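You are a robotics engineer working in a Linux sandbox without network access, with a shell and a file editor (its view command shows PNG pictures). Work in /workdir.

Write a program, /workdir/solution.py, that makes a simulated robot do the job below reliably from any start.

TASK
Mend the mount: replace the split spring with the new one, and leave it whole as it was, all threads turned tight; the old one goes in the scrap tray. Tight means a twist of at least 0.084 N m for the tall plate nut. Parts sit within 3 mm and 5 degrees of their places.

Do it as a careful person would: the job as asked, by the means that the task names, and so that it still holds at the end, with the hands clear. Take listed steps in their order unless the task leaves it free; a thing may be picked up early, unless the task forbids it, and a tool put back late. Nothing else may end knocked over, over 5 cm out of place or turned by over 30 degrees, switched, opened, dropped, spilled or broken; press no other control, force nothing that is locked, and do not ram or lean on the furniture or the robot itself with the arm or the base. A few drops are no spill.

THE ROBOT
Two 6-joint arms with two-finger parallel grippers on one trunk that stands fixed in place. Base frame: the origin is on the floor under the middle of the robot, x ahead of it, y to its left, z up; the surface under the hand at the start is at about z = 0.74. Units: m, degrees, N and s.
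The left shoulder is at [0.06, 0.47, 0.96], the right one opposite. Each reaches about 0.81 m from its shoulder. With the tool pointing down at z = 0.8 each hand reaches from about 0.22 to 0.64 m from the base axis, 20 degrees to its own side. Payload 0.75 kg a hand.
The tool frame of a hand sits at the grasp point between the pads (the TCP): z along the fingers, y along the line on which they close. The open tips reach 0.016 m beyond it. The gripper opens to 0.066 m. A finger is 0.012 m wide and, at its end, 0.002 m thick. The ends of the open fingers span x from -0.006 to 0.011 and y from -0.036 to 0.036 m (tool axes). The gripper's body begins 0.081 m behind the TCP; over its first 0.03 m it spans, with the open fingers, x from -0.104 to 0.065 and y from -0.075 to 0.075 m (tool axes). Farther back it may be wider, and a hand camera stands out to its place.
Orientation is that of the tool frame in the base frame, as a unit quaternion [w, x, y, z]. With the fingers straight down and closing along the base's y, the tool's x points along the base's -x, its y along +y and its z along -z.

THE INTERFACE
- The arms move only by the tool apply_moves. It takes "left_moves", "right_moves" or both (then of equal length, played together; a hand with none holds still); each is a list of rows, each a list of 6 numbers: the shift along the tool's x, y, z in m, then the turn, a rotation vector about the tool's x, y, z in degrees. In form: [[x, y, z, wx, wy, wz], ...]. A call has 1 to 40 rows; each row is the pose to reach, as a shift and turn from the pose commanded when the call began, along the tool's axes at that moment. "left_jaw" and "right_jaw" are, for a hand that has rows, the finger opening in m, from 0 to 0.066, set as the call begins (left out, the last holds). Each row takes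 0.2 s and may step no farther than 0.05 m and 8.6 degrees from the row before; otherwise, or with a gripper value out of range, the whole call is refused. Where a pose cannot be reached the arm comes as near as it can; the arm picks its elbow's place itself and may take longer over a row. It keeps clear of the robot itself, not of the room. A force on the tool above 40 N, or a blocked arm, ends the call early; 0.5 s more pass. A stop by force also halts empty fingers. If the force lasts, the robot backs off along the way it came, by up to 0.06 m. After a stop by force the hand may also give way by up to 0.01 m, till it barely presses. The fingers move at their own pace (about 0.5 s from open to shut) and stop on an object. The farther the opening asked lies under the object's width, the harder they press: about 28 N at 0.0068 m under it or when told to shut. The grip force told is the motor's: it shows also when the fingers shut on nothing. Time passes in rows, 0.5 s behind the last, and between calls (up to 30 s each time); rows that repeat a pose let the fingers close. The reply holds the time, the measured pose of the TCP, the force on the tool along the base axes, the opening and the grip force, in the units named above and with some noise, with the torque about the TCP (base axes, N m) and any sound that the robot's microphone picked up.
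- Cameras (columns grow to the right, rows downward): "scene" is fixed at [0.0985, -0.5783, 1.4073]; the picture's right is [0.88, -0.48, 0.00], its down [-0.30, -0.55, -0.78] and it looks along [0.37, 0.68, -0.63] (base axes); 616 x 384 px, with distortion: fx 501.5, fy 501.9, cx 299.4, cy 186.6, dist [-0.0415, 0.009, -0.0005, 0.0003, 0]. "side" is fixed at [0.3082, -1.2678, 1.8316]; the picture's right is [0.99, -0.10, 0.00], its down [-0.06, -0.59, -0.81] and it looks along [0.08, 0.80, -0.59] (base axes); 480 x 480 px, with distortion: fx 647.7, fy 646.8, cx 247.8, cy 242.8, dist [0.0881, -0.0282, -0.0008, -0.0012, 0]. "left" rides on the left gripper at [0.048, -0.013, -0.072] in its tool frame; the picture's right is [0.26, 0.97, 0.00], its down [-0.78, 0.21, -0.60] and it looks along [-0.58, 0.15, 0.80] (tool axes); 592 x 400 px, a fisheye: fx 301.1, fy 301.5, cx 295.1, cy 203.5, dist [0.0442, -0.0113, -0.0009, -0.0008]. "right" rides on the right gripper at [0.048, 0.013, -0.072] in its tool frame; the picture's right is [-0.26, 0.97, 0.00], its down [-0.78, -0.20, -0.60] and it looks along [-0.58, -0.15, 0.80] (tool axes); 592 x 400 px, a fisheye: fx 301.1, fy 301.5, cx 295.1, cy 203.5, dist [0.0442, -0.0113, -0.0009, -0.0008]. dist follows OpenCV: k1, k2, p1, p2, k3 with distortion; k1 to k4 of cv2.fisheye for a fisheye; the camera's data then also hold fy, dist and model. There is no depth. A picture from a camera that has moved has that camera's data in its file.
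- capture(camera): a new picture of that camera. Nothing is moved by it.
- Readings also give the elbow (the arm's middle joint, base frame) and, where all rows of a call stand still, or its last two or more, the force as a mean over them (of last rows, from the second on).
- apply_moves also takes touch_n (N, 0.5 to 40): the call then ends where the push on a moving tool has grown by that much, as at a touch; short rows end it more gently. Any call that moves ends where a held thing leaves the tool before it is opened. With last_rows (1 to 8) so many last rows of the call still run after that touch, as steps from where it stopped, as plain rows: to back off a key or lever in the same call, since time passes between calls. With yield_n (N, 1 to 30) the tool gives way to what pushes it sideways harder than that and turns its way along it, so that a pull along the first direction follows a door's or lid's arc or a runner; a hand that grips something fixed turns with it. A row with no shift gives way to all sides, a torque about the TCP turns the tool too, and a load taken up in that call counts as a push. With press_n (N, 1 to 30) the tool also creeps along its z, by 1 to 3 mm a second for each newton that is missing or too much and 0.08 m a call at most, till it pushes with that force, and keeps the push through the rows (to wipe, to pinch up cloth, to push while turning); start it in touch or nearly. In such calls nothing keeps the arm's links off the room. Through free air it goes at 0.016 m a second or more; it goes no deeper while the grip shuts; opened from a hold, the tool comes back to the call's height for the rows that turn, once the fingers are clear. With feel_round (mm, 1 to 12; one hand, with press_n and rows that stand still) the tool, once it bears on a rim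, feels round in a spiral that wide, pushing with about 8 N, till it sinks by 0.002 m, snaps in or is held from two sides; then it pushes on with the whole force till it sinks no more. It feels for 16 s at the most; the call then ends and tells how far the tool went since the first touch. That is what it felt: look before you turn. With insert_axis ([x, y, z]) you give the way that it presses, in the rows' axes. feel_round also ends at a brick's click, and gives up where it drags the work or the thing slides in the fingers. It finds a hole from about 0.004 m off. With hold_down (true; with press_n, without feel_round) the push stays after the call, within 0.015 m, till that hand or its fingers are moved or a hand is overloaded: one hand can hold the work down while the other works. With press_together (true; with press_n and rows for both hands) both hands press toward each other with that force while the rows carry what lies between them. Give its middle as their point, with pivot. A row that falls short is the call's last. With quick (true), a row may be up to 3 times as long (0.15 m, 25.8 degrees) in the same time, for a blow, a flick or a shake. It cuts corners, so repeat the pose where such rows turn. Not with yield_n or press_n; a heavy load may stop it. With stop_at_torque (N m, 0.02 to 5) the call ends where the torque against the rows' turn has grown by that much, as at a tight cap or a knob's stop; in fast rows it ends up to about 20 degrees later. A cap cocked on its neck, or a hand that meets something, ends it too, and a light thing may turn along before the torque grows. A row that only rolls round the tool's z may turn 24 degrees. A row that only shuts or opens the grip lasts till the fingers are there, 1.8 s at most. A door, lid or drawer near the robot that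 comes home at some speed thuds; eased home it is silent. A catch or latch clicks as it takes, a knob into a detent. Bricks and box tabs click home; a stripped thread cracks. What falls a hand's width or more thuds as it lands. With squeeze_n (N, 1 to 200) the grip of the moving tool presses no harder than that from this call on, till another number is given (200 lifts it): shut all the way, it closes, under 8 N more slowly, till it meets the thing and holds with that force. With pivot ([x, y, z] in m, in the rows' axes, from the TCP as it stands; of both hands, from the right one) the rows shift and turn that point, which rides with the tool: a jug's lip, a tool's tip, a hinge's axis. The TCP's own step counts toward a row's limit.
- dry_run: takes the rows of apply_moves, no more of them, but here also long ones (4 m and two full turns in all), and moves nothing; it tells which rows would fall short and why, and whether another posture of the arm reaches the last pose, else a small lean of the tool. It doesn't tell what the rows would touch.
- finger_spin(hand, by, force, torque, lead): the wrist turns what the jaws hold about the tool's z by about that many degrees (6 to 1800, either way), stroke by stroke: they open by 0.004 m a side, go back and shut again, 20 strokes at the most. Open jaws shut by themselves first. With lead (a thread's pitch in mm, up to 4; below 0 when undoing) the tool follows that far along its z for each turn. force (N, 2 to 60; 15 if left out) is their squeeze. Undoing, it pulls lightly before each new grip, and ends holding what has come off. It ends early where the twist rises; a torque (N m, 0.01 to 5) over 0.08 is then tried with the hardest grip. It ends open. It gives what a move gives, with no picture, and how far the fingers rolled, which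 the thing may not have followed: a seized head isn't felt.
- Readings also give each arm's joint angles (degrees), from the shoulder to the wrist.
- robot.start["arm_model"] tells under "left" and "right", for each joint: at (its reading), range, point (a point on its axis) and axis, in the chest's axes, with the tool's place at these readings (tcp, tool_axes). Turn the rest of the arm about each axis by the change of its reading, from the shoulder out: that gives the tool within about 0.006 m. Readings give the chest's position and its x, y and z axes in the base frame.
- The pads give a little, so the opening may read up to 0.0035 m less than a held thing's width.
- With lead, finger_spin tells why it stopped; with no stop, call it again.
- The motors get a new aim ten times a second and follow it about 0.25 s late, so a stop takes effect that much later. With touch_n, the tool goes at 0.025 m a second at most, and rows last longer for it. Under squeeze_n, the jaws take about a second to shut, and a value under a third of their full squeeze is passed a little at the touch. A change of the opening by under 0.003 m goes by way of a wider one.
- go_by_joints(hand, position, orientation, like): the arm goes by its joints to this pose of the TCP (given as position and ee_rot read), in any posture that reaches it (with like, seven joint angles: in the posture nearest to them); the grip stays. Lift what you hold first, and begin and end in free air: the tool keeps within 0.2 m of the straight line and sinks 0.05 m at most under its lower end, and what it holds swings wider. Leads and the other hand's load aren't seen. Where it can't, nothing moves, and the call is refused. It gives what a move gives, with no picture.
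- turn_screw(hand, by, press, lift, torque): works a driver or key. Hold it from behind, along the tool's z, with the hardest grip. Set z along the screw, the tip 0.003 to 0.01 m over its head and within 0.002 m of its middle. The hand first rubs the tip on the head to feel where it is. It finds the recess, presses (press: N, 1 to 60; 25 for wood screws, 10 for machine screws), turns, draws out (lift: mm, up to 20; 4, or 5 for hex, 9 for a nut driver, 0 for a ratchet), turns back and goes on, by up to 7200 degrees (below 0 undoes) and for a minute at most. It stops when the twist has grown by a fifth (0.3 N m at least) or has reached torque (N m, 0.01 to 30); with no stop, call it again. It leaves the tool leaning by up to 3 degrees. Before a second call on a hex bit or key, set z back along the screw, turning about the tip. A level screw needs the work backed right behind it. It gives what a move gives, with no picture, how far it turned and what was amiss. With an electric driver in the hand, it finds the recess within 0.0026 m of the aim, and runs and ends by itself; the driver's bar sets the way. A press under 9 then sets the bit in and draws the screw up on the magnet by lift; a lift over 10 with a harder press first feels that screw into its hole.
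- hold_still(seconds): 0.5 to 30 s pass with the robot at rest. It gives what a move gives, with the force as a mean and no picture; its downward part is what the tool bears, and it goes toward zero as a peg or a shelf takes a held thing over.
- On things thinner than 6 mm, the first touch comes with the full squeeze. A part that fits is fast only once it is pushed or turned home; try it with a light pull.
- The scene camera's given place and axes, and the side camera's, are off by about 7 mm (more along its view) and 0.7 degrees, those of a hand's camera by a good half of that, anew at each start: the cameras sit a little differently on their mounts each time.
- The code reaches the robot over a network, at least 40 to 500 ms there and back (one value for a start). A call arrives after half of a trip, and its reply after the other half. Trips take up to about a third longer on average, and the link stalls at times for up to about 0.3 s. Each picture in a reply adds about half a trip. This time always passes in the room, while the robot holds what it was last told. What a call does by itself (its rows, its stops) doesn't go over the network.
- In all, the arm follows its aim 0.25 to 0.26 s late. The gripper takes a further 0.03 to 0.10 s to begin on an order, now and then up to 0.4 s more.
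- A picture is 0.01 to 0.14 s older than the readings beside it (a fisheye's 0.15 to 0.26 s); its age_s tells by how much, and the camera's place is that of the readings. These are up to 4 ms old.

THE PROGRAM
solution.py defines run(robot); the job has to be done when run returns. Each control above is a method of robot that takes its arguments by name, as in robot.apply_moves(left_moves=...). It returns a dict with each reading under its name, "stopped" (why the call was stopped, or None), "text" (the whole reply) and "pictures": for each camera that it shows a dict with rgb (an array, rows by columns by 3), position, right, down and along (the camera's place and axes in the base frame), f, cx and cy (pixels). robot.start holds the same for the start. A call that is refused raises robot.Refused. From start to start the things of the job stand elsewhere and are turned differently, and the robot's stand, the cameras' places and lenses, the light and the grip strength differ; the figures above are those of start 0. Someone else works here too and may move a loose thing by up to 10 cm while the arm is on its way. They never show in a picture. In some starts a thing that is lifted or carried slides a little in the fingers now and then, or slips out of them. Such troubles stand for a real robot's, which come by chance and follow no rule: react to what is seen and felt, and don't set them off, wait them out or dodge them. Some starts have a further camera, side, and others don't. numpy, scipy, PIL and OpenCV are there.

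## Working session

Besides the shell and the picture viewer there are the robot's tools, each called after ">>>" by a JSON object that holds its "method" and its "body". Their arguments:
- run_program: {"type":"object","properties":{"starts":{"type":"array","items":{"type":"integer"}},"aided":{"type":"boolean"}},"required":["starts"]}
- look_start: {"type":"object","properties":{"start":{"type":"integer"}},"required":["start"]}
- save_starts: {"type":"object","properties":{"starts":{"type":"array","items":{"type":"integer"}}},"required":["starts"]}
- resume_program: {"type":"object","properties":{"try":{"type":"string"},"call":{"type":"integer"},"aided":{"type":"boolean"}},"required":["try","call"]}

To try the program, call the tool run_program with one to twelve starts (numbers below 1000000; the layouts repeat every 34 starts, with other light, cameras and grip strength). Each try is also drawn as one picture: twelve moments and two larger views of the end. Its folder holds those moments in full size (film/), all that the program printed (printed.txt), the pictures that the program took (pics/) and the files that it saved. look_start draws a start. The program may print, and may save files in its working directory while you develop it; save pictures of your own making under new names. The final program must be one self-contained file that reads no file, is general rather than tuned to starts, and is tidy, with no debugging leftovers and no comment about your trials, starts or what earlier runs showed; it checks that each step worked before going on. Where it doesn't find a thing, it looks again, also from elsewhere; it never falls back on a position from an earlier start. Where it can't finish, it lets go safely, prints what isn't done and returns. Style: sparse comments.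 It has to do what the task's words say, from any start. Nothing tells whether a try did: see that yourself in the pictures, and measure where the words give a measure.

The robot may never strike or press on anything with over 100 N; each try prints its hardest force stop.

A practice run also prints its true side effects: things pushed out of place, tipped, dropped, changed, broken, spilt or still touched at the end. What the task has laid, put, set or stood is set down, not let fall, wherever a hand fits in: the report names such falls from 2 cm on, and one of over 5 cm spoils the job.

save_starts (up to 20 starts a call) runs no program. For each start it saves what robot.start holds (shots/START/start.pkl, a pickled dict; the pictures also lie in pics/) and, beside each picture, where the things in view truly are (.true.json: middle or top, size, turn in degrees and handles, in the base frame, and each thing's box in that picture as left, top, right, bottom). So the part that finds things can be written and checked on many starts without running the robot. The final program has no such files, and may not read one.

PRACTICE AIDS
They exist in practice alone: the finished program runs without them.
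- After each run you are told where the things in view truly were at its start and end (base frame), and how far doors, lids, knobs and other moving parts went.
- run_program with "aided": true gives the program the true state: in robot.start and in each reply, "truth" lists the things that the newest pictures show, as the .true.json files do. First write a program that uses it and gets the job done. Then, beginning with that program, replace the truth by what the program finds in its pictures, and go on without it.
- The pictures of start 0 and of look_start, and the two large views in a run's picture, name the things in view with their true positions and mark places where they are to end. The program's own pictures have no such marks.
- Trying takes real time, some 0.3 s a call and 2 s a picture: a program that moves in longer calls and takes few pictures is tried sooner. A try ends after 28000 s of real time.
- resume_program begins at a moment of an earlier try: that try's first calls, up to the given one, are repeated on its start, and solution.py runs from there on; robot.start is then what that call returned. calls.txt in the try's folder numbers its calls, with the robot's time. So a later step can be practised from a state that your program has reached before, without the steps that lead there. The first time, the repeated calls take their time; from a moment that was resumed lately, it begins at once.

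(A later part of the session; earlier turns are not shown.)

```bash
cd /workdir && cat src/a_geometry.py src/b_model.py src/d_arm.py
```

```text
"""Replace the split spring of the rocker mount.

Lengths are in mm and angles in degrees; poses are 4 x 4 matrices. The world frame is that
of the mount: origin on the board under the middle of the spring, y along the spring, z up.
"""
from itertools import islice, product

import cv2
import numpy as np
from scipy.spatial.transform import Rotation

UP = np.array([0.0, 0.0, 1.0])
DOWN = np.diag([-1.0, 1.0, -1.0])


class Trouble(Exception):
    """A step could not be done."""


class Dropped(Trouble):
    """The part in hand has left the fingers."""


# ---------------------------------------------------------------- geometry

def rot(vector):
    return Rotation.from_rotvec(np.asarray(vector, float), degrees=True).as_matrix()


def rotvec(matrix):
    return Rotation.from_matrix(matrix).as_rotvec(degrees=True)


def pose(position=(0, 0, 0), rotation=np.eye(3)):
    T = np.eye(4)
    T[:3, :3], T[:3, 3] = rotation, position
    return T


def flat(x, y, z, yaw=0.0):
    return pose((x, y, z), rot(UP * yaw))


def inv(T):
    return pose(-T[:3, :3].T @ T[:3, 3], T[:3, :3].T)


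def carry(T, points):
    return np.asarray(points, float) @ T[:3, :3].T + T[:3, 3]


def nudged(T, step):
    """T shifted by step[:3] and turned about its own origin by step[3:], in the outer axes."""
    step = np.asarray(step, float)
    return pose(T[:3, 3] + step[:3], rot(step[3:]) @ T[:3, :3])


def raised(T, height):
    return pose(T[:3, 3] + UP * height, T[:3, :3])


def at_height(T, z):
    return raised(T, z - T[2, 3])


def levelled(T, z):
    return flat(T[0, 3], T[1, 3], z, yaw_of(T))


def gap(A, B):
    """The step that nudges A onto B."""
    return np.r_[B[:3, 3] - A[:3, 3], rotvec(B[:3, :3] @ A[:3, :3].T)]


def yaw_of(T):
    return np.degrees(np.arctan2(T[1, 0], T[0, 0]))


def wrap(angle, period=360.0):
    return (angle + period / 2) % period - period / 2


def norm(v):
    return np.linalg.norm(v, axis=-1)


# ---------------------------------------------------------------- what the things look like

COLOURS = dict(green=(112, 146, 122), wood=(186, 146, 98), rail=(88, 70, 68), steel=(135, 137, 140),
               brass=(140, 118, 45), black=(38, 38, 46), red=(190, 45, 35), bore=(58, 50, 16), hole=(56, 62, 58))
TABLE, TRAY_FLOOR, REST_TOP, BASE_TOP, RAIL_TOP, STUD_TOP = -11.0, 4.0, 9.0, 16.6, 46.0, 66.0
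SHEET, NUT_HEIGHT, PITCH = 6.0, 11.0, 1.25
STUDS = [(x, y) for y in (-46.0, 46.0) for x in (-20.0, 20.0)]
PLATE_HOLES, SPRING_HOLES = [(-20, 0), (20, 0)], [(y, x) for x, y in STUDS]


def shades(rgb):
    """Brightness and two colour contrasts, on a log scale so that the light matters little."""
    r, g, b = np.moveaxis(np.log(np.asarray(rgb, np.float32) + 15), -1, 0)
    return np.stack([(r + g + b) * 0.117, (r - g) * 1.8, ((r + g) / 2 - b) * 1.1], -1)


def box(half_x, half_y, x=0.0, y=0.0):
    return np.array([[-1, -1], [1, -1], [1, 1], [-1, 1]]) * [half_x, half_y] + np.array([x, y], float)


def polygon(sides, radius, x=0.0, y=0.0):
    a = np.arange(sides) * 2 * np.pi / sides
    return np.c_[np.cos(a), np.sin(a)] * radius + [x, y]


def points_on(edges, spacing):
    """Points about so far apart along these edges, and the edges' directions there."""
    points, tangents = [], []
    for a, b in edges:
        n = max(1, int(norm(b - a) / spacing))
        points.append(a + (b - a) * (np.arange(n)[:, None] + 0.5) / n)
        tangents.append(np.tile((b - a) / norm(b - a), (n, 1)))
    return np.vstack(points), np.vstack(tangents)


class Prism:
    """An upright convex prism, with points sampled along its (rounded) edges."""

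    def __init__(self, stuff, outline, bottom, top, rounding=0.0, spacing=3.0):
        self.stuff, self.shade, self.rounding = stuff, shades(COLOURS[stuff]), rounding
        side = np.roll(outline, -1, 0) - outline
        out = np.c_[side[:, 1], -side[:, 0]] / norm(side)[:, None]
        self.faces = np.vstack([np.c_[out, np.zeros(len(out))], UP, -UP])
        self.offsets = np.r_[(out * outline).sum(1), top, -bottom]
        mitre = out + np.roll(out, 1, 0)
        corners = outline - rounding * mitre / (mitre * out).sum(1)[:, None]
        levels = (top - rounding, bottom) if top - bottom > 1 else (top,)
        self.edges = [(np.r_[a, z], np.r_[b, z]) for z in levels for a, b in zip(corners, np.roll(corners, -1, 0))]
        if len(corners) <= 6 and len(levels) > 1:
            self.edges += [(np.r_[a, levels[0]], np.r_[a, bottom]) for a in corners]
        self.points, self.tangents = points_on(self.edges, spacing)

    def hit(self, origin, rays):
        """The distance along each ray to the prism; infinite where it misses."""
        slope = rays @ self.faces.T
        t = (self.offsets - self.faces @ origin) / np.where(abs(slope) < 1e-9, 1e-9, slope)
        enter, leave = np.where(slope < 0, t, 0).max(1), np.where(slope >= 0, t, np.inf).min(1)
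        return np.where((enter < leave) & (enter > 0), enter, np.inf)

    def top_over(self, points):
        """The prism's height at these points; minus infinity beside it."""
        inside = (points @ self.faces[:-2].T < self.offsets[:-2]).all(-1)
        return np.where(inside, self.offsets[-2], -np.inf)


class Body:
    """A rigid thing. Its origin is the middle of its underside; a gripper closes along its y."""

    def __init__(self, name, prisms, place=np.eye(4), size=None, period=180.0):
        self.name, self.prisms, self.stuff, self.pose = name, prisms, prisms[0].stuff, place
        self.size, self.period = np.array(size, float), period

    def footprint(self, margins=(0, 0)):
        """A grid of points over its underside, widened by the margins."""
        x, y = np.meshgrid(*[np.linspace(-half, half, int(half / 3) + 2) for half in self.size[:2] / 2 + margins])
        return np.c_[x.ravel(), y.ravel(), np.zeros(x.size)]


def make_mount():
    prisms = [Prism('wood', box(84.5, 109.3), 0, BASE_TOP),
              Prism('rail', box(79.8, 15.8, 0, -46), BASE_TOP, RAIL_TOP, 1.0),
              Prism('rail', box(61.8, 12.8, 0, 46), BASE_TOP, RAIL_TOP, 1.0),
              Prism('rail', box(17.7, 17, 0, 75), BASE_TOP, 36.4, 1.0)]
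    prisms += [Prism('steel', polygon(6, 5.4, s * x, y), RAIL_TOP, RAIL_TOP + 4, 0, 2)
               for x, y in ((68, -46), (53, 46)) for s in (-1, 1)]
    prisms += [Prism('steel', polygon(12, 4, x, y), RAIL_TOP, STUD_TOP - 1) for x, y in STUDS]
    return Body('mount', prisms, size=(170, 220, BASE_TOP), period=360.0)


def make_board():
    prisms = [Prism('green', box(170, 370, 15, 0), TABLE, 0, 0, 1e3),
              Prism('steel', box(240, 450, 50, 0), TABLE - 20, TABLE, 0, 1e3)]
    prisms += [Prism('wood', box(3.5, 44.5, x, -240), 0, REST_TOP, 0, 1e3) for x in (-29, -1, 81, 109)]
    return Body('board', prisms)


def make_sheet(name, stuff, length, width, place):
    # The sides of bright steel mirror what is around them, so only its top has an outline.
    prisms = [Prism(stuff, box(length / 2, width / 2), SHEET - 0.1 if stuff == 'steel' else 0, SHEET, 0, 2.5)]
    if name == 'plate':
        prisms += [Prism('hole', polygon(24, 4.9, *hole), SHEET, SHEET + 0.05) for hole in PLATE_HOLES]
    return Body(name, prisms, place, (length, width, SHEET))


def make_nut(place):
    prisms = [Prism('brass', polygon(6, 7.5), 0, NUT_HEIGHT, 0.3, 1.2),
              Prism('bore', polygon(20, 4.2), NUT_HEIGHT, NUT_HEIGHT + 0.05)]
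    return Body('nut', prisms, place, (15, 13, NUT_HEIGHT), 60.0)


def make_tray(place):
    prisms = [Prism('red', box(70, 80), 0, TRAY_FLOOR, 0, 1e3)]
    for s in (-1, 1):
        prisms += [Prism('red', wall, 6, 28, 1) for wall in (box(3, 82, 72 * s, 0), box(72, 3, 0, 82 * s))]
    return Body('tray', prisms, place, (150, 170, 28))


# A finger in the tool frame, with y counted outward from its pad: convex pieces and sharp edges.
FINGER_PIECES = [
    [(-2.5, 0, 16.3), (8.6, 0, 16.3), (8.6, 2.4, 16.3), (-2.5, 2.4, 16.3),
     (19.5, 0, -39), (19.5, 25, -39), (-22, 5, -39), (-22, 25, -39)],
    [(19.5, 0, -39), (23, 20, -41), (23, 120, -41), (-40, 10, -70), (-40, 120, -70), (-20, 5, -36), (-20, 120, -36),
     (24, 0, -62), (26, 120, -62)]]
FINGER_EDGES = [((8.85, 3.15, 14), (14.61, 14.8, -14), 24), ((-2.07, 0.35, 14), (-17.99, 4.74, -30), 30),
                ((4.5, 0.22, 16.24), (-2.5, 0.22, 15.94), 10)]
TIP = 16.1


def hand_points(opening):
    """Points round the open fingers, from just over their tips, and on the gripper's body."""
    fingers = [(x, side * (opening / 2 + y), TIP - h) for h in (3.5, 8, 15, 25, 40) for side in (-1, 1)
               for x in (-4 - 0.36 * h, 3, 10 + 0.2 * h) for y in (-1, 1.5 + 0.2 * h, 4 + 0.42 * h)]
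    return fingers + list(product((-104, -50, 0, 65), (-75, 0, 75), [-81]))


# ---------------------------------------------------------------- one arm

JOINTS = [0, 1, 3, 4, 5, 6]
PLAY = np.array([0.33, 1.7, 0.5, 0.3, 0.3, 0.3])      # what a joint's command gains before it overcomes friction
JITTER = np.array([0.03, 0.05, 0.1, 0.1, 0.1, 0.1])
SAG = np.array([0.0, 1.2, 0.5, 0.0, 0.0, 0.0])
ROLL_LIMIT = 170.0
STRETCH = 620.0                                        # shoulder to wrist: no target may lie farther


class Compass:
    """The turn from the base frame to the world, from places of the hands that were both read and seen."""

    def __init__(self):
        self.pairs, self.heading = [], np.eye(3)

    def add(self, reading, tool):
        if all(norm(tool[:2, 3] - seen[:2]) > 30 for _, seen in self.pairs):
            self.pairs.append((reading[:3, 3], tool[:3, 3]))
        read, seen = (np.array(side) @ [1, 1j, 0] for side in zip(*self.pairs))
        turn = np.vdot(read - read.mean(), seen - seen.mean()) + 1000 * np.exp(1j * np.radians(yaw_of(tool @ inv(reading))))
        self.heading = rot(UP * np.degrees(np.angle(turn)))

    def shift_world(self, T):
        self.pairs, self.heading = [(read, carry(T, seen)) for read, seen in self.pairs], T[:3, :3] @ self.heading


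class Arm:
    """Moves a hand to poses in the world, allowing for friction and for the errors of its readings."""

    def __init__(self, robot, side, compass):
        self.robot, self.side, self.compass = robot, side, compass
        model, chest = robot.start['arm_model'][side], np.array(robot.start['chest position'])
        self.zero = np.array(model['at'])[JOINTS]
        self.points = (np.array(model['point'])[JOINTS] + chest) * 1e3
        self.axes = np.array(model['axis'])[JOINTS]
        self.axes /= norm(self.axes)[:, None]
        self.first = pose((np.array(model['tcp']) + chest) * 1e3,
                          Rotation.from_matrix(np.transpose(model['tool_axes'])).as_matrix())
        self.signs = np.r_[np.ones(5), np.sign(self.axes[5] @ self.first[:3, 2])]
        self.axes, self.zero = self.axes * self.signs[:, None], self.zero * self.signs
        self.hand_length = norm(self.first[:3, 3] - self.points[4])
        self.note(robot.start)
        self.command, self.taken = self.q - SAG, PLAY / 2
        self.eye, self.held, self.grip = None, None, None
        self.anchor = (np.eye(4), np.eye(4))

    def forward(self, q):
        """The tool's pose by the readings at these joint angles, and its rates per degree."""
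        T, points, axes = np.eye(4), [], []
        for point, axis, angle in zip(self.points, self.axes, q - self.zero):
            points.append(carry(T, point))
            axes.append(T[:3, :3] @ axis)
            R = rot(axis * angle)
            T = T @ pose(point - R @ point, R)
        T = T @ self.first
        return T, np.hstack([np.radians(np.cross(axes, T[:3, 3] - points)), axes]).T

    def solve(self, target, q):
        weight = np.array([1, 1, 1, 0.7, 0.7, 0.7])
        for _ in range(20):
            T, J = self.forward(q)
            A, error = J * weight[:, None], gap(T, target) * weight
            step = np.linalg.solve(A.T @ A + 1e-4 * np.eye(6), A.T @ error)
            if q[2] + step[2] < 16:
                step = np.linalg.lstsq(A * [1, 1, 0, 1, 1, 1], error, rcond=None)[0]
                step[2] = 16 - q[2]
            q = q + step * min(1.0, 15 / (abs(step).max() + 1e-9))
            if abs(step).max() < 0.005:
                break
        return q

    def note(self, reply):
        """Take in the readings of a reply."""
        self.reply = reply
        w, x, y, z = reply[self.side + '_ee_rot']
        self.reading = pose(np.array(reply[self.side + '_position']) * 1e3, Rotation.from_quat([x, y, z, w]).as_matrix())
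        self.opening = reply[self.side + '_gripper_width'] * 1e3
        self.bearing, self.twist = reply[self.side + '_force'][2], reply[self.side + '_ft_torque'][2]
        q = np.array(reply[self.side + '_joint angles'])[JOINTS] * self.signs
        T, J = self.forward(q)
        weight = 1 / np.array([0.1, 0.1, 0.1, 0.06, 0.06, 0.06])
        A = J * weight[:, None]
        self.q = q + np.linalg.solve(A.T @ A + np.eye(6) / 0.05 ** 2, A.T @ (gap(T, self.reading) * weight))

    def to_world(self, T):
        read, seen = self.anchor
        place = seen[:3, 3] + self.compass.heading @ (T[:3, 3] - read[:3, 3])
        return pose(place, seen[:3, :3] @ read[:3, :3].T @ T[:3, :3])

    def to_reading(self, T):
        read, seen = self.anchor
        place = read[:3, 3] + self.compass.heading.T @ (T[:3, 3] - seen[:3, 3])
        return pose(place, read[:3, :3] @ seen[:3, :3].T @ T[:3, :3])

    @property
    def tool(self):
        return self.to_world(self.reading)

    @property
    def shoulder(self):
        return self.to_world(pose(self.points[1]))[:2, 3]

    def seen_at(self, tool, by_mount=True):
        """Tie the readings to the pose that a picture has shown."""
        self.anchor = (self.reading, tool)
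        if by_mount:
            self.compass.add(self.reading, tool)

    def shift_world(self, T):
        self.anchor = (self.anchor[0], T @ self.anchor[1])

    def stretch(self, tool):
        """How far the wrist would be from the shoulder."""
        return norm(carry(self.to_reading(tool), (0, 0, -self.hand_length)) - self.points[1])

    def rows_between(self, a, b):
        """The commands that lead from a to b in steps that a row may take."""
        way = gap(self.forward(a)[0], self.forward(b)[0])
        n = max(norm(way[:3]) / 47, norm(way[3:]) / (8.2 if (a != b)[:5].any() else 23.5))
        return np.linspace(a, b, int(n) + 2)[1:]

    def send(self, commands, jaw=None, **options):
        """Play joint commands, a row each. Returns why the arm stopped, if it did."""
        if jaw is not None:
            options[self.side + '_jaw'] = jaw / 1e3
        commands = [np.r_[c[:5], np.clip(c[5], -ROLL_LIMIT, ROLL_LIMIT)] for c in commands]
        commands = [c for a, b in zip([self.command, *commands], commands) for c in self.rows_between(a, b)]
        for k in range(0, len(commands), 40):
            origin = inv(self.forward(self.command)[0])
            steps = [origin @ self.forward(c)[0] for c in commands[k:k + 40]]
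            rows = [np.r_[T[:3, 3] / 1e3, rotvec(T[:3, :3])].tolist() for T in steps]
            self.note(self.robot.apply_moves(**{self.side + '_moves': rows}, **options))
            for c in commands[k:k + 40]:
                self.command, self.taken = c, np.clip(self.taken + c - self.command, 0, PLAY)
            stopped = self.reply['stopped']
            if 'out of reach' in self.reply['text']:
                stopped = 'out of reach'
            if stopped:
                if 'measured' in stopped or stopped == 'out of reach':
                    self.command = self.q
                else:
                    self.command = min(commands, key=lambda c: norm(c + SAG - self.q))
                    self.command = np.r_[self.command[:5], self.q[5]]
                self.taken = np.clip(self.command - self.q + SAG + PLAY / 2, 0, PLAY)
            if self.held and jaw is None and self.opening < self.held.size[1] - 4:
                raise Dropped(f'the {self.held.name} slipped out of the fingers')
            if stopped:
                return stopped

    def relax(self, share=1.0):
        """Take the strain out of the joints, or that share of it."""
        self.send([self.command + share * (self.q - SAG - self.command)] * 2)
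        self.taken = self.taken + share * (PLAY / 2 - self.taken)

    def path(self, target, pace):
        """Poses along the straight way to the target, at most pace mm apart."""
        turn = self.roll_for(target) - self.q[5]
        if abs(turn) < 90:
            turn = 0.0
        way = gap(self.tool, target @ flat(0, 0, 0, -turn))
        n = int(max(norm(way[:3]) / pace, (norm(way[3:]) + abs(turn)) / 6)) + 1
        return [nudged(self.tool, way * k / n) @ flat(0, 0, 0, turn * k / n) for k in range(1, n + 1)]

    def follow(self, path, **options):
        """Go through these poses, a row each."""
        if self.stretch(path[-1]) > STRETCH:
            raise Trouble(f'the {self.side} hand cannot reach that far')
        q, taken, commands = self.q, self.taken, []
        base = self.command - self.q - self.taken
        for tool in path:
            aim = self.solve(self.to_reading(tool), q)
            q, taken = aim, np.clip(taken + 6 * (aim - q), 0, PLAY)
            commands.append(base + q + taken)
        return self.send(commands, **options)

    def move(self, target, pace=25.0, **options):
        return self.follow(self.path(target, pace), **options)

    def trim(self, target, **options):
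        """One small step to the target, by those joints that will follow it most surely."""
        weight = np.array([1, 1, 0.6, 0.3, 0.3, 0.5])
        A = self.forward(self.q)[1] * weight[:, None]
        error = gap(self.reading, self.to_reading(target)) * weight
        choices = []
        for used in np.ndindex(*[2] * 6):
            step = np.linalg.lstsq(A * used, error, rcond=None)[0] * used
            play = np.where(step > 0, PLAY - self.taken, -self.taken) * used
            doubt = norm(A.T) * (JITTER * used + 0.25 * abs(play) + 0.05 * abs(step))
            choices.append((norm(A @ step - error) ** 2 + norm(doubt) ** 2, step, play))
        _, step, play = min(choices, key=lambda c: c[0])
        n = int(max(norm(error[:3]) / 4, norm(step) / 5)) + 1
        before, taken = self.q, self.taken
        stopped = self.send([self.command + 0.9 * play + step * (k + 1) / n for k in range(n)], **options)
        went = self.q - before
        self.taken = np.where(abs(went) > 0.08, (went > 0) * PLAY, np.clip(taken + 0.9 * play + step, 0, PLAY))
        return stopped

    def settle(self, target, across=0.7, height=1.3, tries=6):
        """Trim till the tool lies that near to the target."""
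        for _ in range(tries):
            error = gap(self.tool, target)
            if norm(error[:2]) < across and abs(error[2]) < height and norm(error[3:]) < 3:
                return True
            self.trim(target)
        return False

    def touch_down(self, target, lowest=10.0):
        """Go down to the target, and on till the tool bears on something. False if it never does."""
        free = np.clip(self.bearing, -2, 3)
        for tool in self.path(target, 9):
            if self.move(tool, pace=3) or self.bearing > 15:
                return True
        while self.bearing < free + 5 and not self.reply['stopped']:
            if self.tool[2, 3] < target[2, 3] - lowest:
                return False
            self.move(at_height(target, self.tool[2, 3] - 3), pace=3)
        return True

    def roll_for(self, target):
        """The last joint's angle at this pose."""
        turn = yaw_of(inv(self.tool) @ target)
        return wrap(self.solve(self.to_reading(target), self.q + np.eye(6)[5] * turn)[5])

    def resync(self):
        """Make the commanded pose known again; the hand must be in free air."""
        T = self.forward(self.command)[0]
        x, y, z, w = Rotation.from_matrix(T[:3, :3]).as_quat()
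        self.note(self.robot.go_by_joints(hand=self.side, position=(T[:3, 3] / 1e3).tolist(), orientation=[w, x, y, z],
                                          like=self.reply[self.side + '_joint angles']))
        self.taken = np.clip(self.command - self.q + SAG + PLAY / 2, 0, PLAY)

    def roll(self, angle, pace=23.0, **options):
        """Set the fingers, then turn the last joint alone; clockwise from above is positive."""
        n = int(np.ceil(abs(angle) / pace))
        return self.send([self.command + np.eye(6)[5] * a for a in np.linspace(0, angle, n + 1)], **options)

    def jaws(self, opening, rows=1, **options):
        self.send([self.command] * rows, jaw=opening, **options)

    def view(self):
        picture = self.robot.capture(camera=self.side)['pictures'][self.side]
        return View(picture, self.tool, self.eye, self.opening)
```

```bash
cd /workdir && cat src/c_vision.py
```

```text
# ---------------------------------------------------------------- seeing

def sample(image, uv, border=cv2.BORDER_REPLICATE):
    uv = np.asarray(uv, np.float32)
    return cv2.remap(image, uv[..., 0], uv[..., 1], cv2.INTER_LINEAR, borderMode=border)


def profiles(image, uv, normals, steps):
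    """The image across each edge point, averaged a little along the edge."""
    along = np.c_[-normals[:, 1], normals[:, 0]]
    line = uv[:, None] + steps[None, :, None] * normals[:, None]
    return sum(sample(image, line + k * along[:, None]) for k in (-1.5, -0.5, 0.5, 1.5)) / 4


def summit(values, steps):
    """Where each row peaks, between samples, and how high (0 for a peak at the row's end)."""
    best = values.argmax(1)
    j, rows = best.clip(1, len(steps) - 2), np.arange(len(best))
    a, b, c = values[rows, j - 1], values[rows, j], values[rows, j + 1]
    part = np.clip(0.5 * (a - c) / np.minimum(a - 2 * b + c, -1e-6), -1, 1)
    return steps[j] + (steps[1] - steps[0]) * part, np.where(best == j, b, 0)


def likeness(rise, contrast):
    """How much of the expected contrast a change of shade has; strong ones need not show in full."""
    return (rise * contrast).sum(-1) / (norm(contrast) * np.minimum(norm(contrast), 0.5))


class View:
    """A hand camera's picture. tool is the hand's pose in the world, eye the camera's in the hand."""

    def __init__(self, picture, tool, eye, opening):
        self.rgb = picture['rgb'].astype(np.float32)
        self.shades = shades(cv2.GaussianBlur(self.rgb, (0, 0), 0.6))
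        self.focal, self.centre = np.array([picture['f'], picture['fy']]), np.array([picture['cx'], picture['cy']])
        self.lens = np.r_[picture['dist'][::-1], 1.0]
        self.tool, self.eye, self.opening = tool, eye, opening
        self.clear = self.unhidden()

    def place(self, tool, arm):
        """Take the picture as made from this pose of the arm's hand."""
        self.tool = tool
        if arm.held:
            arm.held.pose = tool @ arm.grip

    def pixels(self, q):
        r = np.hypot(q[..., 0], q[..., 1]) + 1e-9
        angle = np.arctan2(r, q[..., 2])
        return q[..., :2] * (angle * np.polyval(self.lens, angle ** 2) / r)[..., None] * self.focal + self.centre

    def project(self, points):
        return self.pixels(carry(inv(self.tool @ self.eye), points))

    def rays(self, uv):
        xy = (uv - self.centre) / self.focal
        angle = d = norm(xy) + 1e-9
        for _ in range(6):
            angle = d / np.polyval(self.lens, angle ** 2)
        return np.c_[xy * (np.sin(angle) / d)[:, None], np.cos(angle)] @ (self.tool @ self.eye)[:3, :3].T

    def unhidden(self):
        """1 where the picture shows the scene, 0 on the fingers and at its rim."""
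        clear = np.zeros(self.rgb.shape[:2], np.uint8)
        cv2.circle(clear, tuple(int(c) for c in self.centre), 330, 1, -1)
        clear[[0, -1]] = clear[:, [0, -1]] = 0
        part = np.linspace(0, 1, 12)[None, :, None]
        for side in (-1, 1):
            for piece in FINGER_PIECES:
                q = carry(inv(self.eye), (np.array(piece) + [0, self.opening / 2, 0]) * [1, side, 1])
                hull = cv2.convexHull((q[:, :2] / np.maximum(q[:, 2:], 0.5)).astype(np.float32))[:, 0]
                hull = np.c_[hull, np.ones(len(hull))]
                hull /= norm(hull)[:, None]
                rim = (hull[:, None] * (1 - part) + np.roll(hull, -1, 0)[:, None] * part).reshape(-1, 3)
                cv2.fillPoly(clear, [self.pixels(rim).round().astype(np.int32)], 0)
        return cv2.erode(clear, np.ones((7, 7), np.uint8)).astype(np.float32)

    def silhouette(self, body, place, margin=0):
        points = body.footprint((margin, margin))
        uv = self.project(carry(place, np.vstack([points, points + UP * body.size[2]])))
        return cv2.fillConvexPoly(np.zeros_like(self.clear), cv2.convexHull(uv.round().astype(np.int32)), 1)

    def hide(self, body):
        self.clear = self.clear * (1 - self.silhouette(body, body.pose, 2))

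    def balance(self, bodies):
        """Take the camera's tint out, by the colour of the first body."""
        uv = np.mgrid[:self.rgb.shape[1]:8, :self.rgb.shape[0]:8].reshape(2, -1).T
        uv = uv[self.shows(uv) & (self.cast(bodies, uv)[0] == 0)]
        if len(uv) > 50:
            self.shades[..., 1:] -= (np.median(self.shades[uv[:, 1], uv[:, 0]], 0) - bodies[0].prisms[0].shade)[1:]

    def shows(self, uv):
        return sample(self.clear, uv[None], cv2.BORDER_CONSTANT)[0] > 0.99

    def cast(self, bodies, uv):
        """The number of the prism that each pixel shows (-1 for none) and its distance."""
        origin, rays = (self.tool @ self.eye)[:3, 3], self.rays(uv)
        depth = np.array([prism.hit(carry(inv(b.pose), origin), rays @ b.pose[:3, :3])
                          for b in bodies for prism in b.prisms])
        return np.where(np.isfinite(depth.min(0)), depth.argmin(0), -1), depth.min(0)

    def outline(self, bodies, wanted):
        """The points of the wanted bodies' edges that show against another material."""
        prisms = [(b, prism) for b in bodies for prism in b.prisms]
        own = np.concatenate([np.full(len(p.points), k) for k, (b, p) in enumerate(prisms) if b in wanted])
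        points = np.vstack([carry(b.pose, p.points) for b, p in prisms if b in wanted])
        tangents = np.vstack([p.tangents @ b.pose[:3, :3].T for b, p in prisms if b in wanted])
        uv = self.project(points)
        along = (self.project(points + 0.1 * tangents) - uv) * 10
        distance = norm(points - (self.tool @ self.eye)[:3, 3])
        keep = self.shows(uv) & (norm(along) * distance > 0.3 * self.focal[0])
        own, points, uv, along, distance = (a[keep] for a in (own, points, uv, along, distance))
        normals = np.c_[along[:, 1], -along[:, 0]] / norm(along)[:, None]
        rounding = np.array([p.rounding for _, p in prisms])[own]
        bulge = rounding * self.focal[0] / distance
        aside = (bulge + 1.8)[:, None] * normals
        seen, depth = self.cast(bodies, np.vstack([uv + aside, uv - aside, uv]))
        ahead, behind, _ = seen.reshape(3, -1)
        flip = ahead == own
        normals[flip] *= -1
        inner, outer = np.where(flip, ahead, behind), np.where(flip, behind, ahead)
        shade = np.array([p.shade for _, p in prisms])
        contrast = shade[outer] - shade[own]
        keep = (inner == own) & (outer >= 0) & (norm(contrast) > 0.1)
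        keep &= depth.reshape(3, -1)[2] > distance - 2.5 * rounding - 3
        owner = np.array([bodies.index(b) for b, _ in prisms])[own]
        return [a[keep] for a in (owner, points, uv + bulge[:, None] * normals, normals, contrast)]

    def edge_offsets(self, uv, normals, contrast, reach):
        """How far along its normal each edge truly lies, and how much that counts.

        The edge is picked by colour, and placed by brightness where that shows a sharp step.
        """
        steps = np.arange(-reach - 1.5, reach + 1.51, 0.5)
        line = profiles(self.shades, uv, normals, steps)
        rough, match = summit(likeness(line[:, 6:] - line[:, :-6], contrast[:, None]), steps[3:-3])
        steps = np.arange(-2.25, 2.3, 0.25)
        line = profiles(self.rgb, uv + rough[:, None] * normals, normals, steps)
        fine, sharp = summit(norm(line[:, 6:] - line[:, :-6]), steps[3:-3])
        offsets = rough + fine * (sharp > 6)
        found = (match > 0.25) & self.shows(uv + offsets[:, None] * normals)
        return offsets, found * np.where(sharp > 6, 1.0, min(1.0, (reach / 10) ** 2))

    def sweep(self, bodies, body, radius):
        """The level shift within that radius which brings most of a body's edges onto their contrast."""
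        _, points, _, normals, contrast = self.outline(bodies, [body])
        if len(points) < 10:
            return np.zeros(3)
        shifts = np.mgrid[-1:1:31j, -1:1:31j, 0:1].reshape(3, -1).T * radius
        uv, soft = self.project(points + shifts[:, None]), cv2.GaussianBlur(self.shades, (0, 0), 1.5)
        match = likeness(sample(soft, uv + 4 * normals) - sample(soft, uv - 4 * normals), contrast).clip(0, 0.7)
        return shifts[(match * sample(self.clear, uv, cv2.BORDER_CONSTANT)).sum(1).argmax()]

    def fit(self, bodies, slack, tool_slack=None, held=None, reaches=(12, 8, 5, 3, 3)):
        """Move the tool and the bodies till their edges lie on the picture's.

        slack gives, for each body whose edges count, how far it may shift and turn in its own
        axes (None: it is fixed). Returns each body's count of matched and of visible points.
        """
        movers = [b for b in slack if slack[b] is not None]
        spread = np.concatenate([tool_slack or [1e-4] * 6] + [slack[b] for b in movers])
        moved = np.zeros(len(spread))
        for reach in reaches:
            owner, points, uv, normals, contrast = self.outline(bodies, slack)
            if not len(uv):
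                return {b: (0, 0) for b in slack}
            offsets, found = self.edge_offsets(uv, normals, contrast, reach)
            plain = self.project(points)
            slope = np.stack([((self.project(points + 0.1 * e) - plain) * normals).sum(1) * 10 for e in np.eye(3)], 1)

            def rates(T):
                local = slope @ T[:3, :3]
                return np.c_[local, np.radians(np.cross(carry(inv(T), points), local))]

            A = np.hstack([-rates(self.tool)] + [rates(b.pose) * (owner == bodies.index(b))[:, None] for b in movers])
            step = np.zeros(len(spread))
            for scale in np.geomspace(reach / 2, reach / 6, 8):
                weight = found / (1 + ((offsets - A @ step) / scale) ** 2) / (2 * scale) ** 2
                step = np.linalg.solve(A.T @ (A * weight[:, None]) + np.diag(spread ** -2.0),
                                       A.T @ (weight * offsets) - moved / spread ** 2)
            moved += step
            grip = inv(self.tool) @ held.pose if held else None
            self.tool = self.tool @ pose(step[:3], rot(step[3:6]))
            if held:
                held.pose = self.tool @ grip
            for b, s in zip(movers, step[6:].reshape(-1, 6)):
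                b.pose = b.pose @ pose(s[:3], rot(s[3:]))
        matched = (found > 0) & (abs(offsets - A @ step) < 1.5)
        return {b: (int(matched[owner == bodies.index(b)].sum()), int((owner == bodies.index(b)).sum())) for b in slack}

    def patches(self, stuff, bodies=()):
        """Where the picture has the colour of that stuff, and where that tells something.

        Metal glares, so where these bodies would leave the green board bare, any other colour counts.
        """
        names = np.array(list(COLOURS)[:-2])
        soft = cv2.GaussianBlur(self.shades, (0, 0), 0.8)
        shown = names[norm(soft[:, :, None] - shades([COLOURS[name] for name in names])).argmin(2)]
        alike, known = shown == stuff, self.clear
        if bodies:
            rows, columns = np.mgrid[:shown.shape[0], :shown.shape[1]]
            number = self.cast(bodies, np.c_[columns[::3, ::3].ravel(), rows[::3, ::3].ravel()] + 1)[0]
            expected = np.array([prism.stuff for b in bodies for prism in b.prisms] + [''])[number]
            expected = expected.reshape(rows[::3, ::3].shape)[rows // 3, columns // 3]
            alike, known = np.where(expected == 'green', shown != 'green', alike), known * (expected != stuff)
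        return alike * known, known

    def likely_places(self, body, patches, middle, radius, level):
        """Where a patch with the body's outline lies on that level, the best first."""
        length, width, height = body.size
        cell = max(1.5, width / 24)
        axis = np.arange(-radius - length, radius + length, cell)
        x, y = np.meshgrid(axis + middle[0], axis + middle[1])
        uv = self.project(np.stack([x, y, np.full_like(x, level + 0.7 * height)], -1))
        alike, known = (sample(image, uv, cv2.BORDER_CONSTANT) for image in patches)
        n = int(0.8 * length / cell + 0.4 * width / cell) + 4
        u, v = np.meshgrid(np.arange(-n, n + 1) * cell, np.arange(-n, n + 1) * cell)
        yaws = np.arange(0, 180, 4.0 if width > 100 else 7.5) if body.period > 60 else [0.0]
        scores = []
        for a in np.radians(yaws):
            beyond = np.maximum(abs(u * np.cos(a) + v * np.sin(a)) - length / 2,
                                abs(v * np.cos(a) - u * np.sin(a)) - width / 2)
            shares = []
            for region in (beyond < 0, (beyond > cell) & (beyond < 5 * cell)):
                kernel = (region / region.sum()).astype(np.float32)
                shares.append(cv2.filter2D(alike, -1, kernel) / np.maximum(cv2.filter2D(known, -1, kernel), 0.6))
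            scores.append(shares[0] - shares[1])
        best, turn = np.max(scores, 0), np.argmax(scores, 0)
        best[np.hypot(x - middle[0], y - middle[1]) > radius] = 0
        while best.max() > 0.2:
            k = np.unravel_index(best.argmax(), best.shape)
            yield flat(x[k], y[k], level, yaws[turn[k]])
            best[np.hypot(x - x[k], y - y[k]) < 0.6 * width] = 0


class Hunt:
    """Finds a sheet in any pose, by the edges that it adds to pictures from several sides."""
    NEUTRAL = 0.3      # what a hidden edge counts, or one that something else may have made

    def __init__(self, views, body, others, ground):
        self.views, self.body = views, body
        self.edges = [self.fresh_edges(view, others) for view in views]
        self.corner = body.pose[:2, 3] - 300
        cells = np.mgrid[:600:2, :600:2, :1].reshape(3, -1).T + np.r_[self.corner, 0]
        tops = ground(cells, body).reshape(300, 300)
        self.grounds = np.array([cv2.morphologyEx(tops, cv2.MORPH_OPEN, np.ones((7, 7))), tops])

    @staticmethod
    def direction(along):
        return np.round(np.arctan2(-along[..., 0], along[..., 1]) * 8 / np.pi).astype(int) % 8

    def fresh_edges(self, view, others):
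        """For each of eight directions, where a picture has an edge that the other bodies do not explain."""
        points, tangents = points_on([carry(b.pose, e) for b in others for p in b.prisms for e in p.edges], 3)
        shown = view.cast(others, view.project(points))[1] > norm(points - (view.tool @ view.eye)[:3, 3]) - 5
        strokes = np.stack([view.project(points + s * tangents)[shown] for s in (-1.6, 1.6)], 1)
        soft = shades(cv2.GaussianBlur(view.rgb, (0, 0), 0.9))
        gx, gy, edges = cv2.Sobel(soft, -1, 1, 0), cv2.Sobel(soft, -1, 0, 1), []
        grid = np.mgrid[:soft.shape[1], :soft.shape[0]].T
        for k, normal in enumerate(polygon(16, 1)[:8]):
            across, along = norm(gx * normal[0] + gy * normal[1]), norm(gy * normal[0] - gx * normal[1])
            ridge = across >= np.maximum(sample(across, grid + normal), sample(across, grid - normal))
            parallel = abs(wrap(self.direction(strokes[:, 1] - strokes[:, 0]) - k, 8)) <= 1
            most = cv2.polylines(np.ones_like(across), list(strokes[parallel].round().astype(np.int32)), False, self.NEUTRAL, 4)
            edges.append(np.where(view.clear, np.clip(10 * (across - along) - 0.3, 0, most) * ridge, self.NEUTRAL))
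        return edges

    def judge(self, blur):
        """A function that rates poses: the share of the edges that shows within so many pixels, less for far ones."""
        holes = PLATE_HOLES if self.body.name == 'plate' else SPRING_HOLES
        rims = [box(*self.body.size[:2] / 2)] + [polygon(4 if blur > 4 else 8, 5.1, *hole) for hole in holes]
        edges = [edge for rim in rims for edge in Prism('steel', rim, 0, 0).edges]
        points, tangents = points_on(edges, self.body.size[1] / (2.5 if blur > 4 else 5))
        discs = [cv2.getStructuringElement(cv2.MORPH_ELLIPSE, (2 * r + 1,) * 2) for r in range(blur + 1)]
        images = [np.array([np.max([cv2.dilate(image, disc) * (1 - (r / len(discs)) ** 2) for r, disc in enumerate(discs)], 0)
                            for image in edges]) for edges in self.edges]

        def share(middles, turns):
            total = weights = 0
            for view, image in zip(self.views, images):
                camera = inv(view.tool @ view.eye)
                middle, axes = carry(camera, middles), (camera[:3, :3] @ turns).transpose(0, 2, 1)
                facing = -(axes[:, 2] * middle).sum(1) / norm(middle)
                face = (middle + axes[:, 2] * np.sign(facing)[:, None] * SHEET / 2)[:, None] + points @ axes
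                uv = view.pixels(face)
                u, v = uv.round().astype(int).clip(0, np.array(image.shape[:0:-1]) - 1).transpose(2, 0, 1)
                weight = np.clip(4 * abs(facing), 0, 1)
                found = image[self.direction(view.pixels(face + tangents @ axes) - uv), v, u].mean(1)
                total, weights = total + found * weight + self.NEUTRAL * (1 - weight) / 4, weights + weight + (1 - weight) / 4
            return total / weights - norm(middles[:, :2] - self.body.pose[:2, 3]) / 1000
        return share

    def floors(self, middles, turns):
        """How high its middle lies in these poses, if thin things go through it, and if they bear it."""
        points = np.mgrid[-0.45:0.45:9j, -0.42:0.42:4j, -0.5:0.5:2j].reshape(3, -1).T * self.body.size
        points = points @ turns.transpose(0, 2, 1)
        cell = ((points[..., :2] + middles[:, None, :2] - self.corner) / 2).round().astype(int).clip(0, 299)
        return (self.grounds[:, cell[..., 0], cell[..., 1]] - points[..., 2]).max(2)

    def run(self, random, count=80000):
        """Scatter poses round the last place and improve the best. Returns the pose and its rating."""
        def turned(angles):
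            return Rotation.from_rotvec(angles, degrees=True).as_matrix()

        turns = turned(UP * (yaw_of(self.body.pose) + random.uniform(-90, 90, (count, 1))))
        turns = turns @ turned(random.normal(size=(count, 3)) * [1, 1, 0] * random.choice([0, 10, 25, 60], (count, 1)))
        middles = self.body.pose[:3, 3] + random.normal(size=(count, 3)) * random.choice([15, 30, 60], (count, 1))
        share, scores = self.judge(8), np.zeros(count)
        for part in np.array_split(np.arange(count), 40):
            middles[part, 2] = random.uniform(*self.floors(middles[part], turns[part]))
            scores[part] = share(middles[part], turns[part])
        for count, blur, rounds in ((1500, 8, 25), (400, 4, 50), (60, 2, 100)):
            best, share = np.argsort(-scores)[:count], self.judge(blur)
            middles, turns = middles[best], turns[best]
            scores = share(middles, turns)
            for _ in range(rounds):
                steps = random.normal(size=(2, count, 3)) * random.uniform(0.1, 0.5, (count, 1)) * blur
                middle, turn = middles + steps[0], turns @ turned(steps[1] * 100 / self.body.size[[1, 0, 0]])
                middle[:, 2] = np.clip(middle[:, 2], *self.floors(middle, turn) + [[-4], [3]])
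                score = share(middle, turn)
                better = score > scores
                middles[better], turns[better], scores[better] = middle[better], turn[better], score[better]
        middle, turn = middles[scores.argmax()], turns[scores.argmax()]
        turn = turn if turn[2, 2] > 0 else turn @ rot((180, 0, 0))
        return pose(middle, turn) @ flat(0, 0, -SHEET / 2), scores.max()


def find_eye(picture, side):
    """The camera's pose in the tool frame, from the edges of the wide open fingers."""
    s = 1 if side == 'right' else -1
    axes = np.array([[-0.2563 * s, 0.9666, 0], [-0.7759, -0.2055 * s, -0.5964], [-0.5765, -0.1531 * s, 0.8026]]).T
    nominal = pose((48.25, 12.87 * s, -72.8), Rotation.from_matrix(axes).as_matrix())
    view = View(picture, np.eye(4), nominal, 66.0)
    points, tangents, inside = [], [], []
    for mirror in np.array([[1, -1, 1], [1, 1, 1]]):
        for a, b, n in FINGER_EDGES:
            points.append((np.linspace(a, b, n) + [0, 33, 0]) * mirror)
            tangents.append(np.tile(np.subtract(b, a) * mirror * 0.01, (n, 1)))
            inside.append(np.tile(np.array([3, 34, -2]) * mirror, (n, 1)))
    points, tangents, inside = np.vstack(points), np.vstack(tangents), np.vstack(inside)
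    uv = view.project(points)
    normals = (view.project(points + tangents) - uv)[:, ::-1] * [1, -1]
    normals *= (np.sign(((uv - view.project(inside)) * normals).sum(1)) / norm(normals))[:, None]
    grey = view.rgb.mean(2)
    soft = np.log(cv2.GaussianBlur(grey, (0, 0), 1.5) + 20)
    shifts = np.mgrid[-11:12, -11:12, -13:14].reshape(3, -1).T
    trial = view.project(points[None] - shifts[:, None])
    rise = sample(cv2.Sobel(soft, -1, 1, 0), trial) * normals[:, 0] + sample(cv2.Sobel(soft, -1, 0, 1), trial) * normals[:, 1]
    x = np.r_[shifts[rise.clip(-1, 1.5).mean(1).argmax()], 0.0, 0.0, 0.0]

    def across(x):
        view.eye = nudged(nominal, x)
        return (view.project(points) * normals).sum(1)

    prior = np.array([4, 4, 4, 0.3, 0.3, 0.3]) ** -2.0
    for reach in (5, 5, 3, 2, 2, 2):
        A = np.stack([across(x + 0.01 * e) - across(x) for e in np.eye(6)], 1) / 0.01
        uv = view.project(points)
        steps = np.arange(-reach - 1.5, reach + 1.51, 0.5)
        line = profiles(np.log(grey + 20), uv, normals, steps)
        rough, contrast = summit(line[:, 6:] - line[:, :-6], steps[3:-3])
        steps = np.arange(-2.25, 2.3, 0.25)
        line = profiles(grey, uv + rough[:, None] * normals, normals, steps)
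        fine, sharp = summit(line[:, 6:] - line[:, :-6], steps[3:-3])
        weight = ((contrast > 0.2) & (sharp > 6)) / (1 + ((rough + fine) * 5 / reach) ** 2) / 0.3 ** 2
        x += np.linalg.solve(A.T @ (A * weight[:, None]) + np.diag(prior), A.T @ (weight * (rough + fine)) - prior * x)
    return nudged(nominal, x)
```

```bash
cd /workdir && cat t29.py; cat dbg.py dev.py | head -120; cat runs/022_start114/printed.txt | head -30; grep -n "tighten" runs/022_start121/trace.txt | head -40
```

```text
import re,glob,sys
for f in sorted(glob.glob('runs/%s_*/trace.txt'%sys.argv[1])):
    L=[re.sub(r' +',' ',l.strip()).replace('[ ','[') for l in open(f)]
    for i,l in enumerate(L):
        if l.startswith('< tighten True'):
            j=i-1; rows=[]
            while not L[j].startswith('> tighten'): j-=1
            for l2 in L[j-1:i]:
                m=re.search(r'y(\S+) q6 (\S+) lag (\S+) o(\S+)/(\S+) Fz(\S+) T(\S+)',l2)
                if m: rows.append('%s|%s|%s|%s'%(m[2],m[3],m[4],m[7]))
            z=[m[1] for l2 in L[i:i+4] for m in [re.search(r'nutz \S+>(\S+ dyaw \S+)',l2)] if m]
            print(f[9:-10],'n%d'%len(rows),' '.join(rows[-5:]),z)
def overlay(view, bodies, wanted=None, k=2):
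    im = cv2.resize(view.rgb.astype(np.uint8), None, fx=k, fy=k, interpolation=cv2.INTER_CUBIC)
    owner, points, uv, normals, contrast = view.outline(bodies, wanted or [b for b in bodies if b.name != 'board'])
    if len(uv):
        off, found = view.edge_offsets(uv, normals, contrast, 3)
        for u, o, f in zip(uv, off, found):
            cv2.circle(im, tuple(((u + .5) * k - .5).round().astype(int).tolist()), 1, (0, 255, 255) if f > .5 and abs(o) < .9 else (255, 0, 255), -1)
    return im
import pickle, time, traceback
np.set_printoptions(suppress=True, linewidth=220, precision=1)
LOG = []
CUR = {'depth': 0}
TRACE = open('trace.txt', 'w', buffering=1)
def tr(*a): print(' ' * CUR['depth'], *a, file=TRACE)
def packed(ps): return {c: {**p, 'rgb': cv2.imencode('.jpg', p['rgb'], [cv2.IMWRITE_JPEG_QUALITY, 96, cv2.IMWRITE_JPEG_SAMPLING_FACTOR, cv2.IMWRITE_JPEG_SAMPLING_FACTOR_444])[1]} for c, p in ps.items()}
class Spy:
    def __init__(s, robot): s.r = robot; s.start = robot.start; s.Refused = robot.Refused; s.n = 0; s.t = 0
    def __getattr__(s, name):
        f = getattr(s.r, name)
        def g(**kw):
            r = f(**kw); s.n += 1; s.t = r.get('time_s', s.t)
            LOG.append(('call', s.n, name, kw, {k: packed(v) if k == 'pictures' else v for k, v in r.items() if k != 'pictures' or name == 'capture'}))
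            if name != 'capture':
                extra = [l for l in r['text'].split('\n') if not l.startswith(('left_', 'right_', 'chest', 'time_s', 'stops so far', 'stopped in')) and 'joints allow' not in l]
                if extra or r['stopped']: tr('!!#%d %s t=%s stopped=%s | %s' % (s.n, name, r.get('time_s'), (r['stopped'] or '')[:110], ' / '.join(extra)[:200]))
            return r
        return g
def wrap_method(cls, name):
    def deco(f):
        old = getattr(cls, name)
        setattr(cls, name, lambda self, *a, **k: f(old, self, *a, **k))
    return deco
def state(arm):
    r, s = arm.reply, arm.side
    T = arm.tool @ arm.grip if arm.held else arm.tool @ pose((0, 0, TIP))
    return '%s %s%s y%.1f q6 %.0f lag %.1f o%.1f/%.0f F%.0f,%.0f Fz%.0f T%.2f' % (s[0], 'H' if arm.held else 't', T[:3, 3], yaw_of(T), arm.q[5], arm.command[5] - arm.q[5], arm.opening, r[s + '_gripper_force'], *r[s + '_force'], r[s + '_ft_torque'][2])
@wrap_method(Arm, 'send')
def _(old, arm, commands, **k):
    c0, q0, t0 = arm.command, arm.q, arm.taken
    r = old(arm, commands, **k)
    LOG.append(('send', arm.robot.n, arm.side, c0, q0, t0, np.array(commands), arm.q, arm.taken, r, k, arm.held.name if arm.held else None))
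    import sys
    tr('#%d' % arm.robot.n, sys._getframe(2).f_code.co_name.replace('follow', 'move'), state(arm))
    return r
@wrap_method(View, 'fit')
def _(old, view, *a, **k):
    r = old(view, *a, **k)
    if any(b.name == 'mount' for b in r): view.score = r
    return r
@wrap_method(Job, 'look')
def _(old, job, arm, *a, **k):
    T = arm.tool; g = arm.grip; pre = {b: b.pose for b in job.nuts if job.parts[b] is ON_STUD and norm(b.pose[:2, 3] - T[:2, 3]) < 10}
    r = old(job, arm, *a, **k); view, seen = r
    try:
        tr('#%d LOOK' % job.robot.n, 'corr', gap(T, view.tool), ' '.join('%s%d/%d' % (b.name[:2], *s) for b, s in view.score.items() if s[1] > 14 and (b in (job.mount, *a, *pre))) + ('' if job.mount in seen else ' NOMOUNT'),
           ('grip%s %s G%s H%s' % ('' if arm.held in seen else ' UNSEEN', gap(g, arm.grip)[[0, 2, 4]], arm.grip[[0, 2], 3], arm.held.pose[:3, 3])) if arm.held else '', *['nutz %.2f>%.2f dyaw %.0f' % (p[2, 3], b.pose[2, 3], gap(p, b.pose)[5]) for b, p in pre.items()])
        LOG.append(('look', job.robot.n, arm.side, T, view.tool, arm.eye, arm.opening, [(b.name, b.pose) for b in job.bodies], arm.grip, job.bodies.index(arm.held) if arm.held else None))
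        cv2.imwrite('look_%04d.jpg' % job.robot.n, overlay(view, job.bodies)[..., ::-1])
    except Exception: tr(traceback.format_exc())
    return r
def short(x):
    if isinstance(x, Body): return '%s%s' % (x.name, x.pose[:3, 3].round())
    if isinstance(x, Arm): return x.side
    if isinstance(x, np.ndarray) and x.shape == (4, 4): return str(x[:3, 3].round())
    if isinstance(x, tuple): return '(' + ', '.join(short(y) for y in x) + ')'
    return '%.1f' % x if isinstance(x, float) else str(x)[:30]
for name in [n for n in vars(Job) if callable(vars(Job)[n]) and n not in ('__init__', 'look', 'effort', 'placing', 'rest', 'make_way', 'rise', 'travel', 'steps', 'take_over', 'let_go', 'spot', 'regrip', 'other', 'ground', 'check_grip', 'persist', 'stroke', 'parking', 'crowded', 'borne', 'blocked', 'hindrance', 'view_from', 'safe_height')]:
    def make(name):
        def f(old, job, *a, **k):
            tr('>', name, short(a), 't=%.0f' % job.robot.t); CUR['depth'] += 1
            try: r = old(job, *a, **k)
            finally: CUR['depth'] -= 1
            if r is not None: tr('<', name, short(r))
            return r
        return f
    wrap_method(Job, name)(make(name))
STARTS = {0: [0.3075, 0.1739, 1.0794, 0.2695, -0.104, 1.0837], 1: [0.3587, 0.2122, 1.0124, 0.2586, -0.1285, 1.0969], 2: [0.3036, 0.1818, 1.0687, 0.3422, -0.0811, 1.0302], 3: [0.2659, 0.1144, 1.0789, 0.3388, -0.0974, 1.0328], 4: [0.2722, 0.0965, 1.0754, 0.3378, -0.0985, 0.9707], 5: [0.3229, 0.1432, 0.9924, 0.3272, -0.1316, 1.0204], 6: [0.3201, 0.1487, 1.0129, 0.2691, -0.105, 1.0673], 7: [0.2997, 0.1877, 1.0957, 0.2771, -0.0778, 1.0586], 8: [0.2636, 0.1199, 1.0686, 0.3792, -0.1721, 0.9989], 9: [0.3295, 0.1262, 1.0269, 0.3355, -0.1075, 1.0218], 10: [0.3109, 0.1672, 1.0612, 0.2733, -0.0921, 1.0542], 11: [0.2668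, 0.1122, 1.0631, 0.2672, -0.1088, 1.0638], 12: [0.3134, 0.1639, 1.0791, 0.3897, -0.1451, 0.9698], 13: [0.3631, 0.2064, 1.0154, 0.3437, -0.0766, 1.036], 14: [0.3031, 0.1817, 1.0714, 0.2712, -0.0986, 1.062], 15: [0.3619, 0.2075, 1.0181, 0.3825, -0.1637, 0.9708], 16: [0.3195, 0.15, 1.0325, 0.2705, -0.1004, 1.077], 17: [0.3082, 0.1741, 1.0959, 0.3228, -0.1438, 1.059], 18: [0.271, 0.1002, 1.0828, 0.3329, -0.1164, 1.0421], 19: [0.3605, 0.2106, 1.0456, 0.2619, -0.1202, 1.0877], 20: [0.4183, 0.2886, 1.0449, 0.3468, -0.0618, 1.0114], 21: [0.3665, 0.1998, 1.0065, 0.3293, -0.1254, 1.0021], 22: [0.3315, 0.1206, 0.9984, 0.3153, -0.1594, 1.0423], 23: [0.2944, 0.1956, 1.1012, 0.3918, -0.1404, 0.9706], 24: [0.3096, 0.1697, 1.0554, 0.2711, -0.0984, 1.0724], 25: [0.3856, 0.285, 1.0608, 0.3509, -0.0231, 0.9693], 26: [0.3113, 0.1668, 1.0494, 0.3428, -0.0815, 1.01], 27: [0.3938, 0.2042, 1.0102, 0.347, -0.0627, 1.0356], 28: [0.3274, 0.1323, 1.0291, 0.3975, -0.1231, 0.97], 29: [0.3325, 0.1174, 1.0202, 0.3279, -0.1301, 1.0559], 30: [0.3102, 0.1701, 1.0956, 0.3765, -0.179, 0.9989], 31: [0.3518, 0.2251, 1.0399, 0.3457, -0.0663, 1.0163], 32: [0.3862, 0.1569, 0.9708, 0.3847, -0.1598, 0.9714], 33: [0.3754, 0.2719, 1.0608, 0.3485, -0.0538, 1.0064]}
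def start_id(robot):
    p = np.r_[robot.start['left_position'], robot.start['right_position']]
    return min(STARTS, key=lambda k: norm(p - STARTS[k]))
final_run = run
def run(robot):
    spy = Spy(robot)
    try: experiment(spy); print('done', spy.n, spy.t)
    except Trouble as e: print('Trouble', e, spy.n, spy.t); tr(traceback.format_exc())
    except Exception as e: print(traceback.format_exc()[-600:]); tr(traceback.format_exc())
    finally: pickle.dump((LOG, {k: v for k, v in robot.start.items()}), open('log.pkl', 'wb'))
@wrap_method(Hunt, 'run')
def _(old, h, *a, **k):
    T, s = old(h, *a, **k); tr('HUNT', h.body.name, (T @ flat(0, 0, 3))[:3, 3], 'n', (T[:3, 2] * 100).round(), 'x', (T[:3, 0] * 100).round(), 'rating %.2f' % s); return T, s
the new spring slipped out of the fingers
the new spring slipped out of the fingers
the new spring slipped out of the fingers
done 934 1628.0
609:  > tighten (right) t=756
610:  < tighten False
618:  > tighten (right) t=765
625:  < tighten True
630:  > tighten (right) t=775
638:  < tighten False
643:  > tighten (right) t=787
645:  < tighten True
727:  > tighten (right) t=894
728:  < tighten False
736:  > tighten (right) t=903
742:  < tighten True
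820:  > tighten (left) t=1010
822:  < tighten False
827:  > tighten (left) t=1018
833:  < tighten True
840:  > tighten (left) t=1030
842:  < tighten True
920:  > tighten (left) t=1135
922:  < tighten False
927:  > tighten (left) t=1142
934:  < tighten True
939:  > tighten (left) t=1152
941:  < tighten True
```

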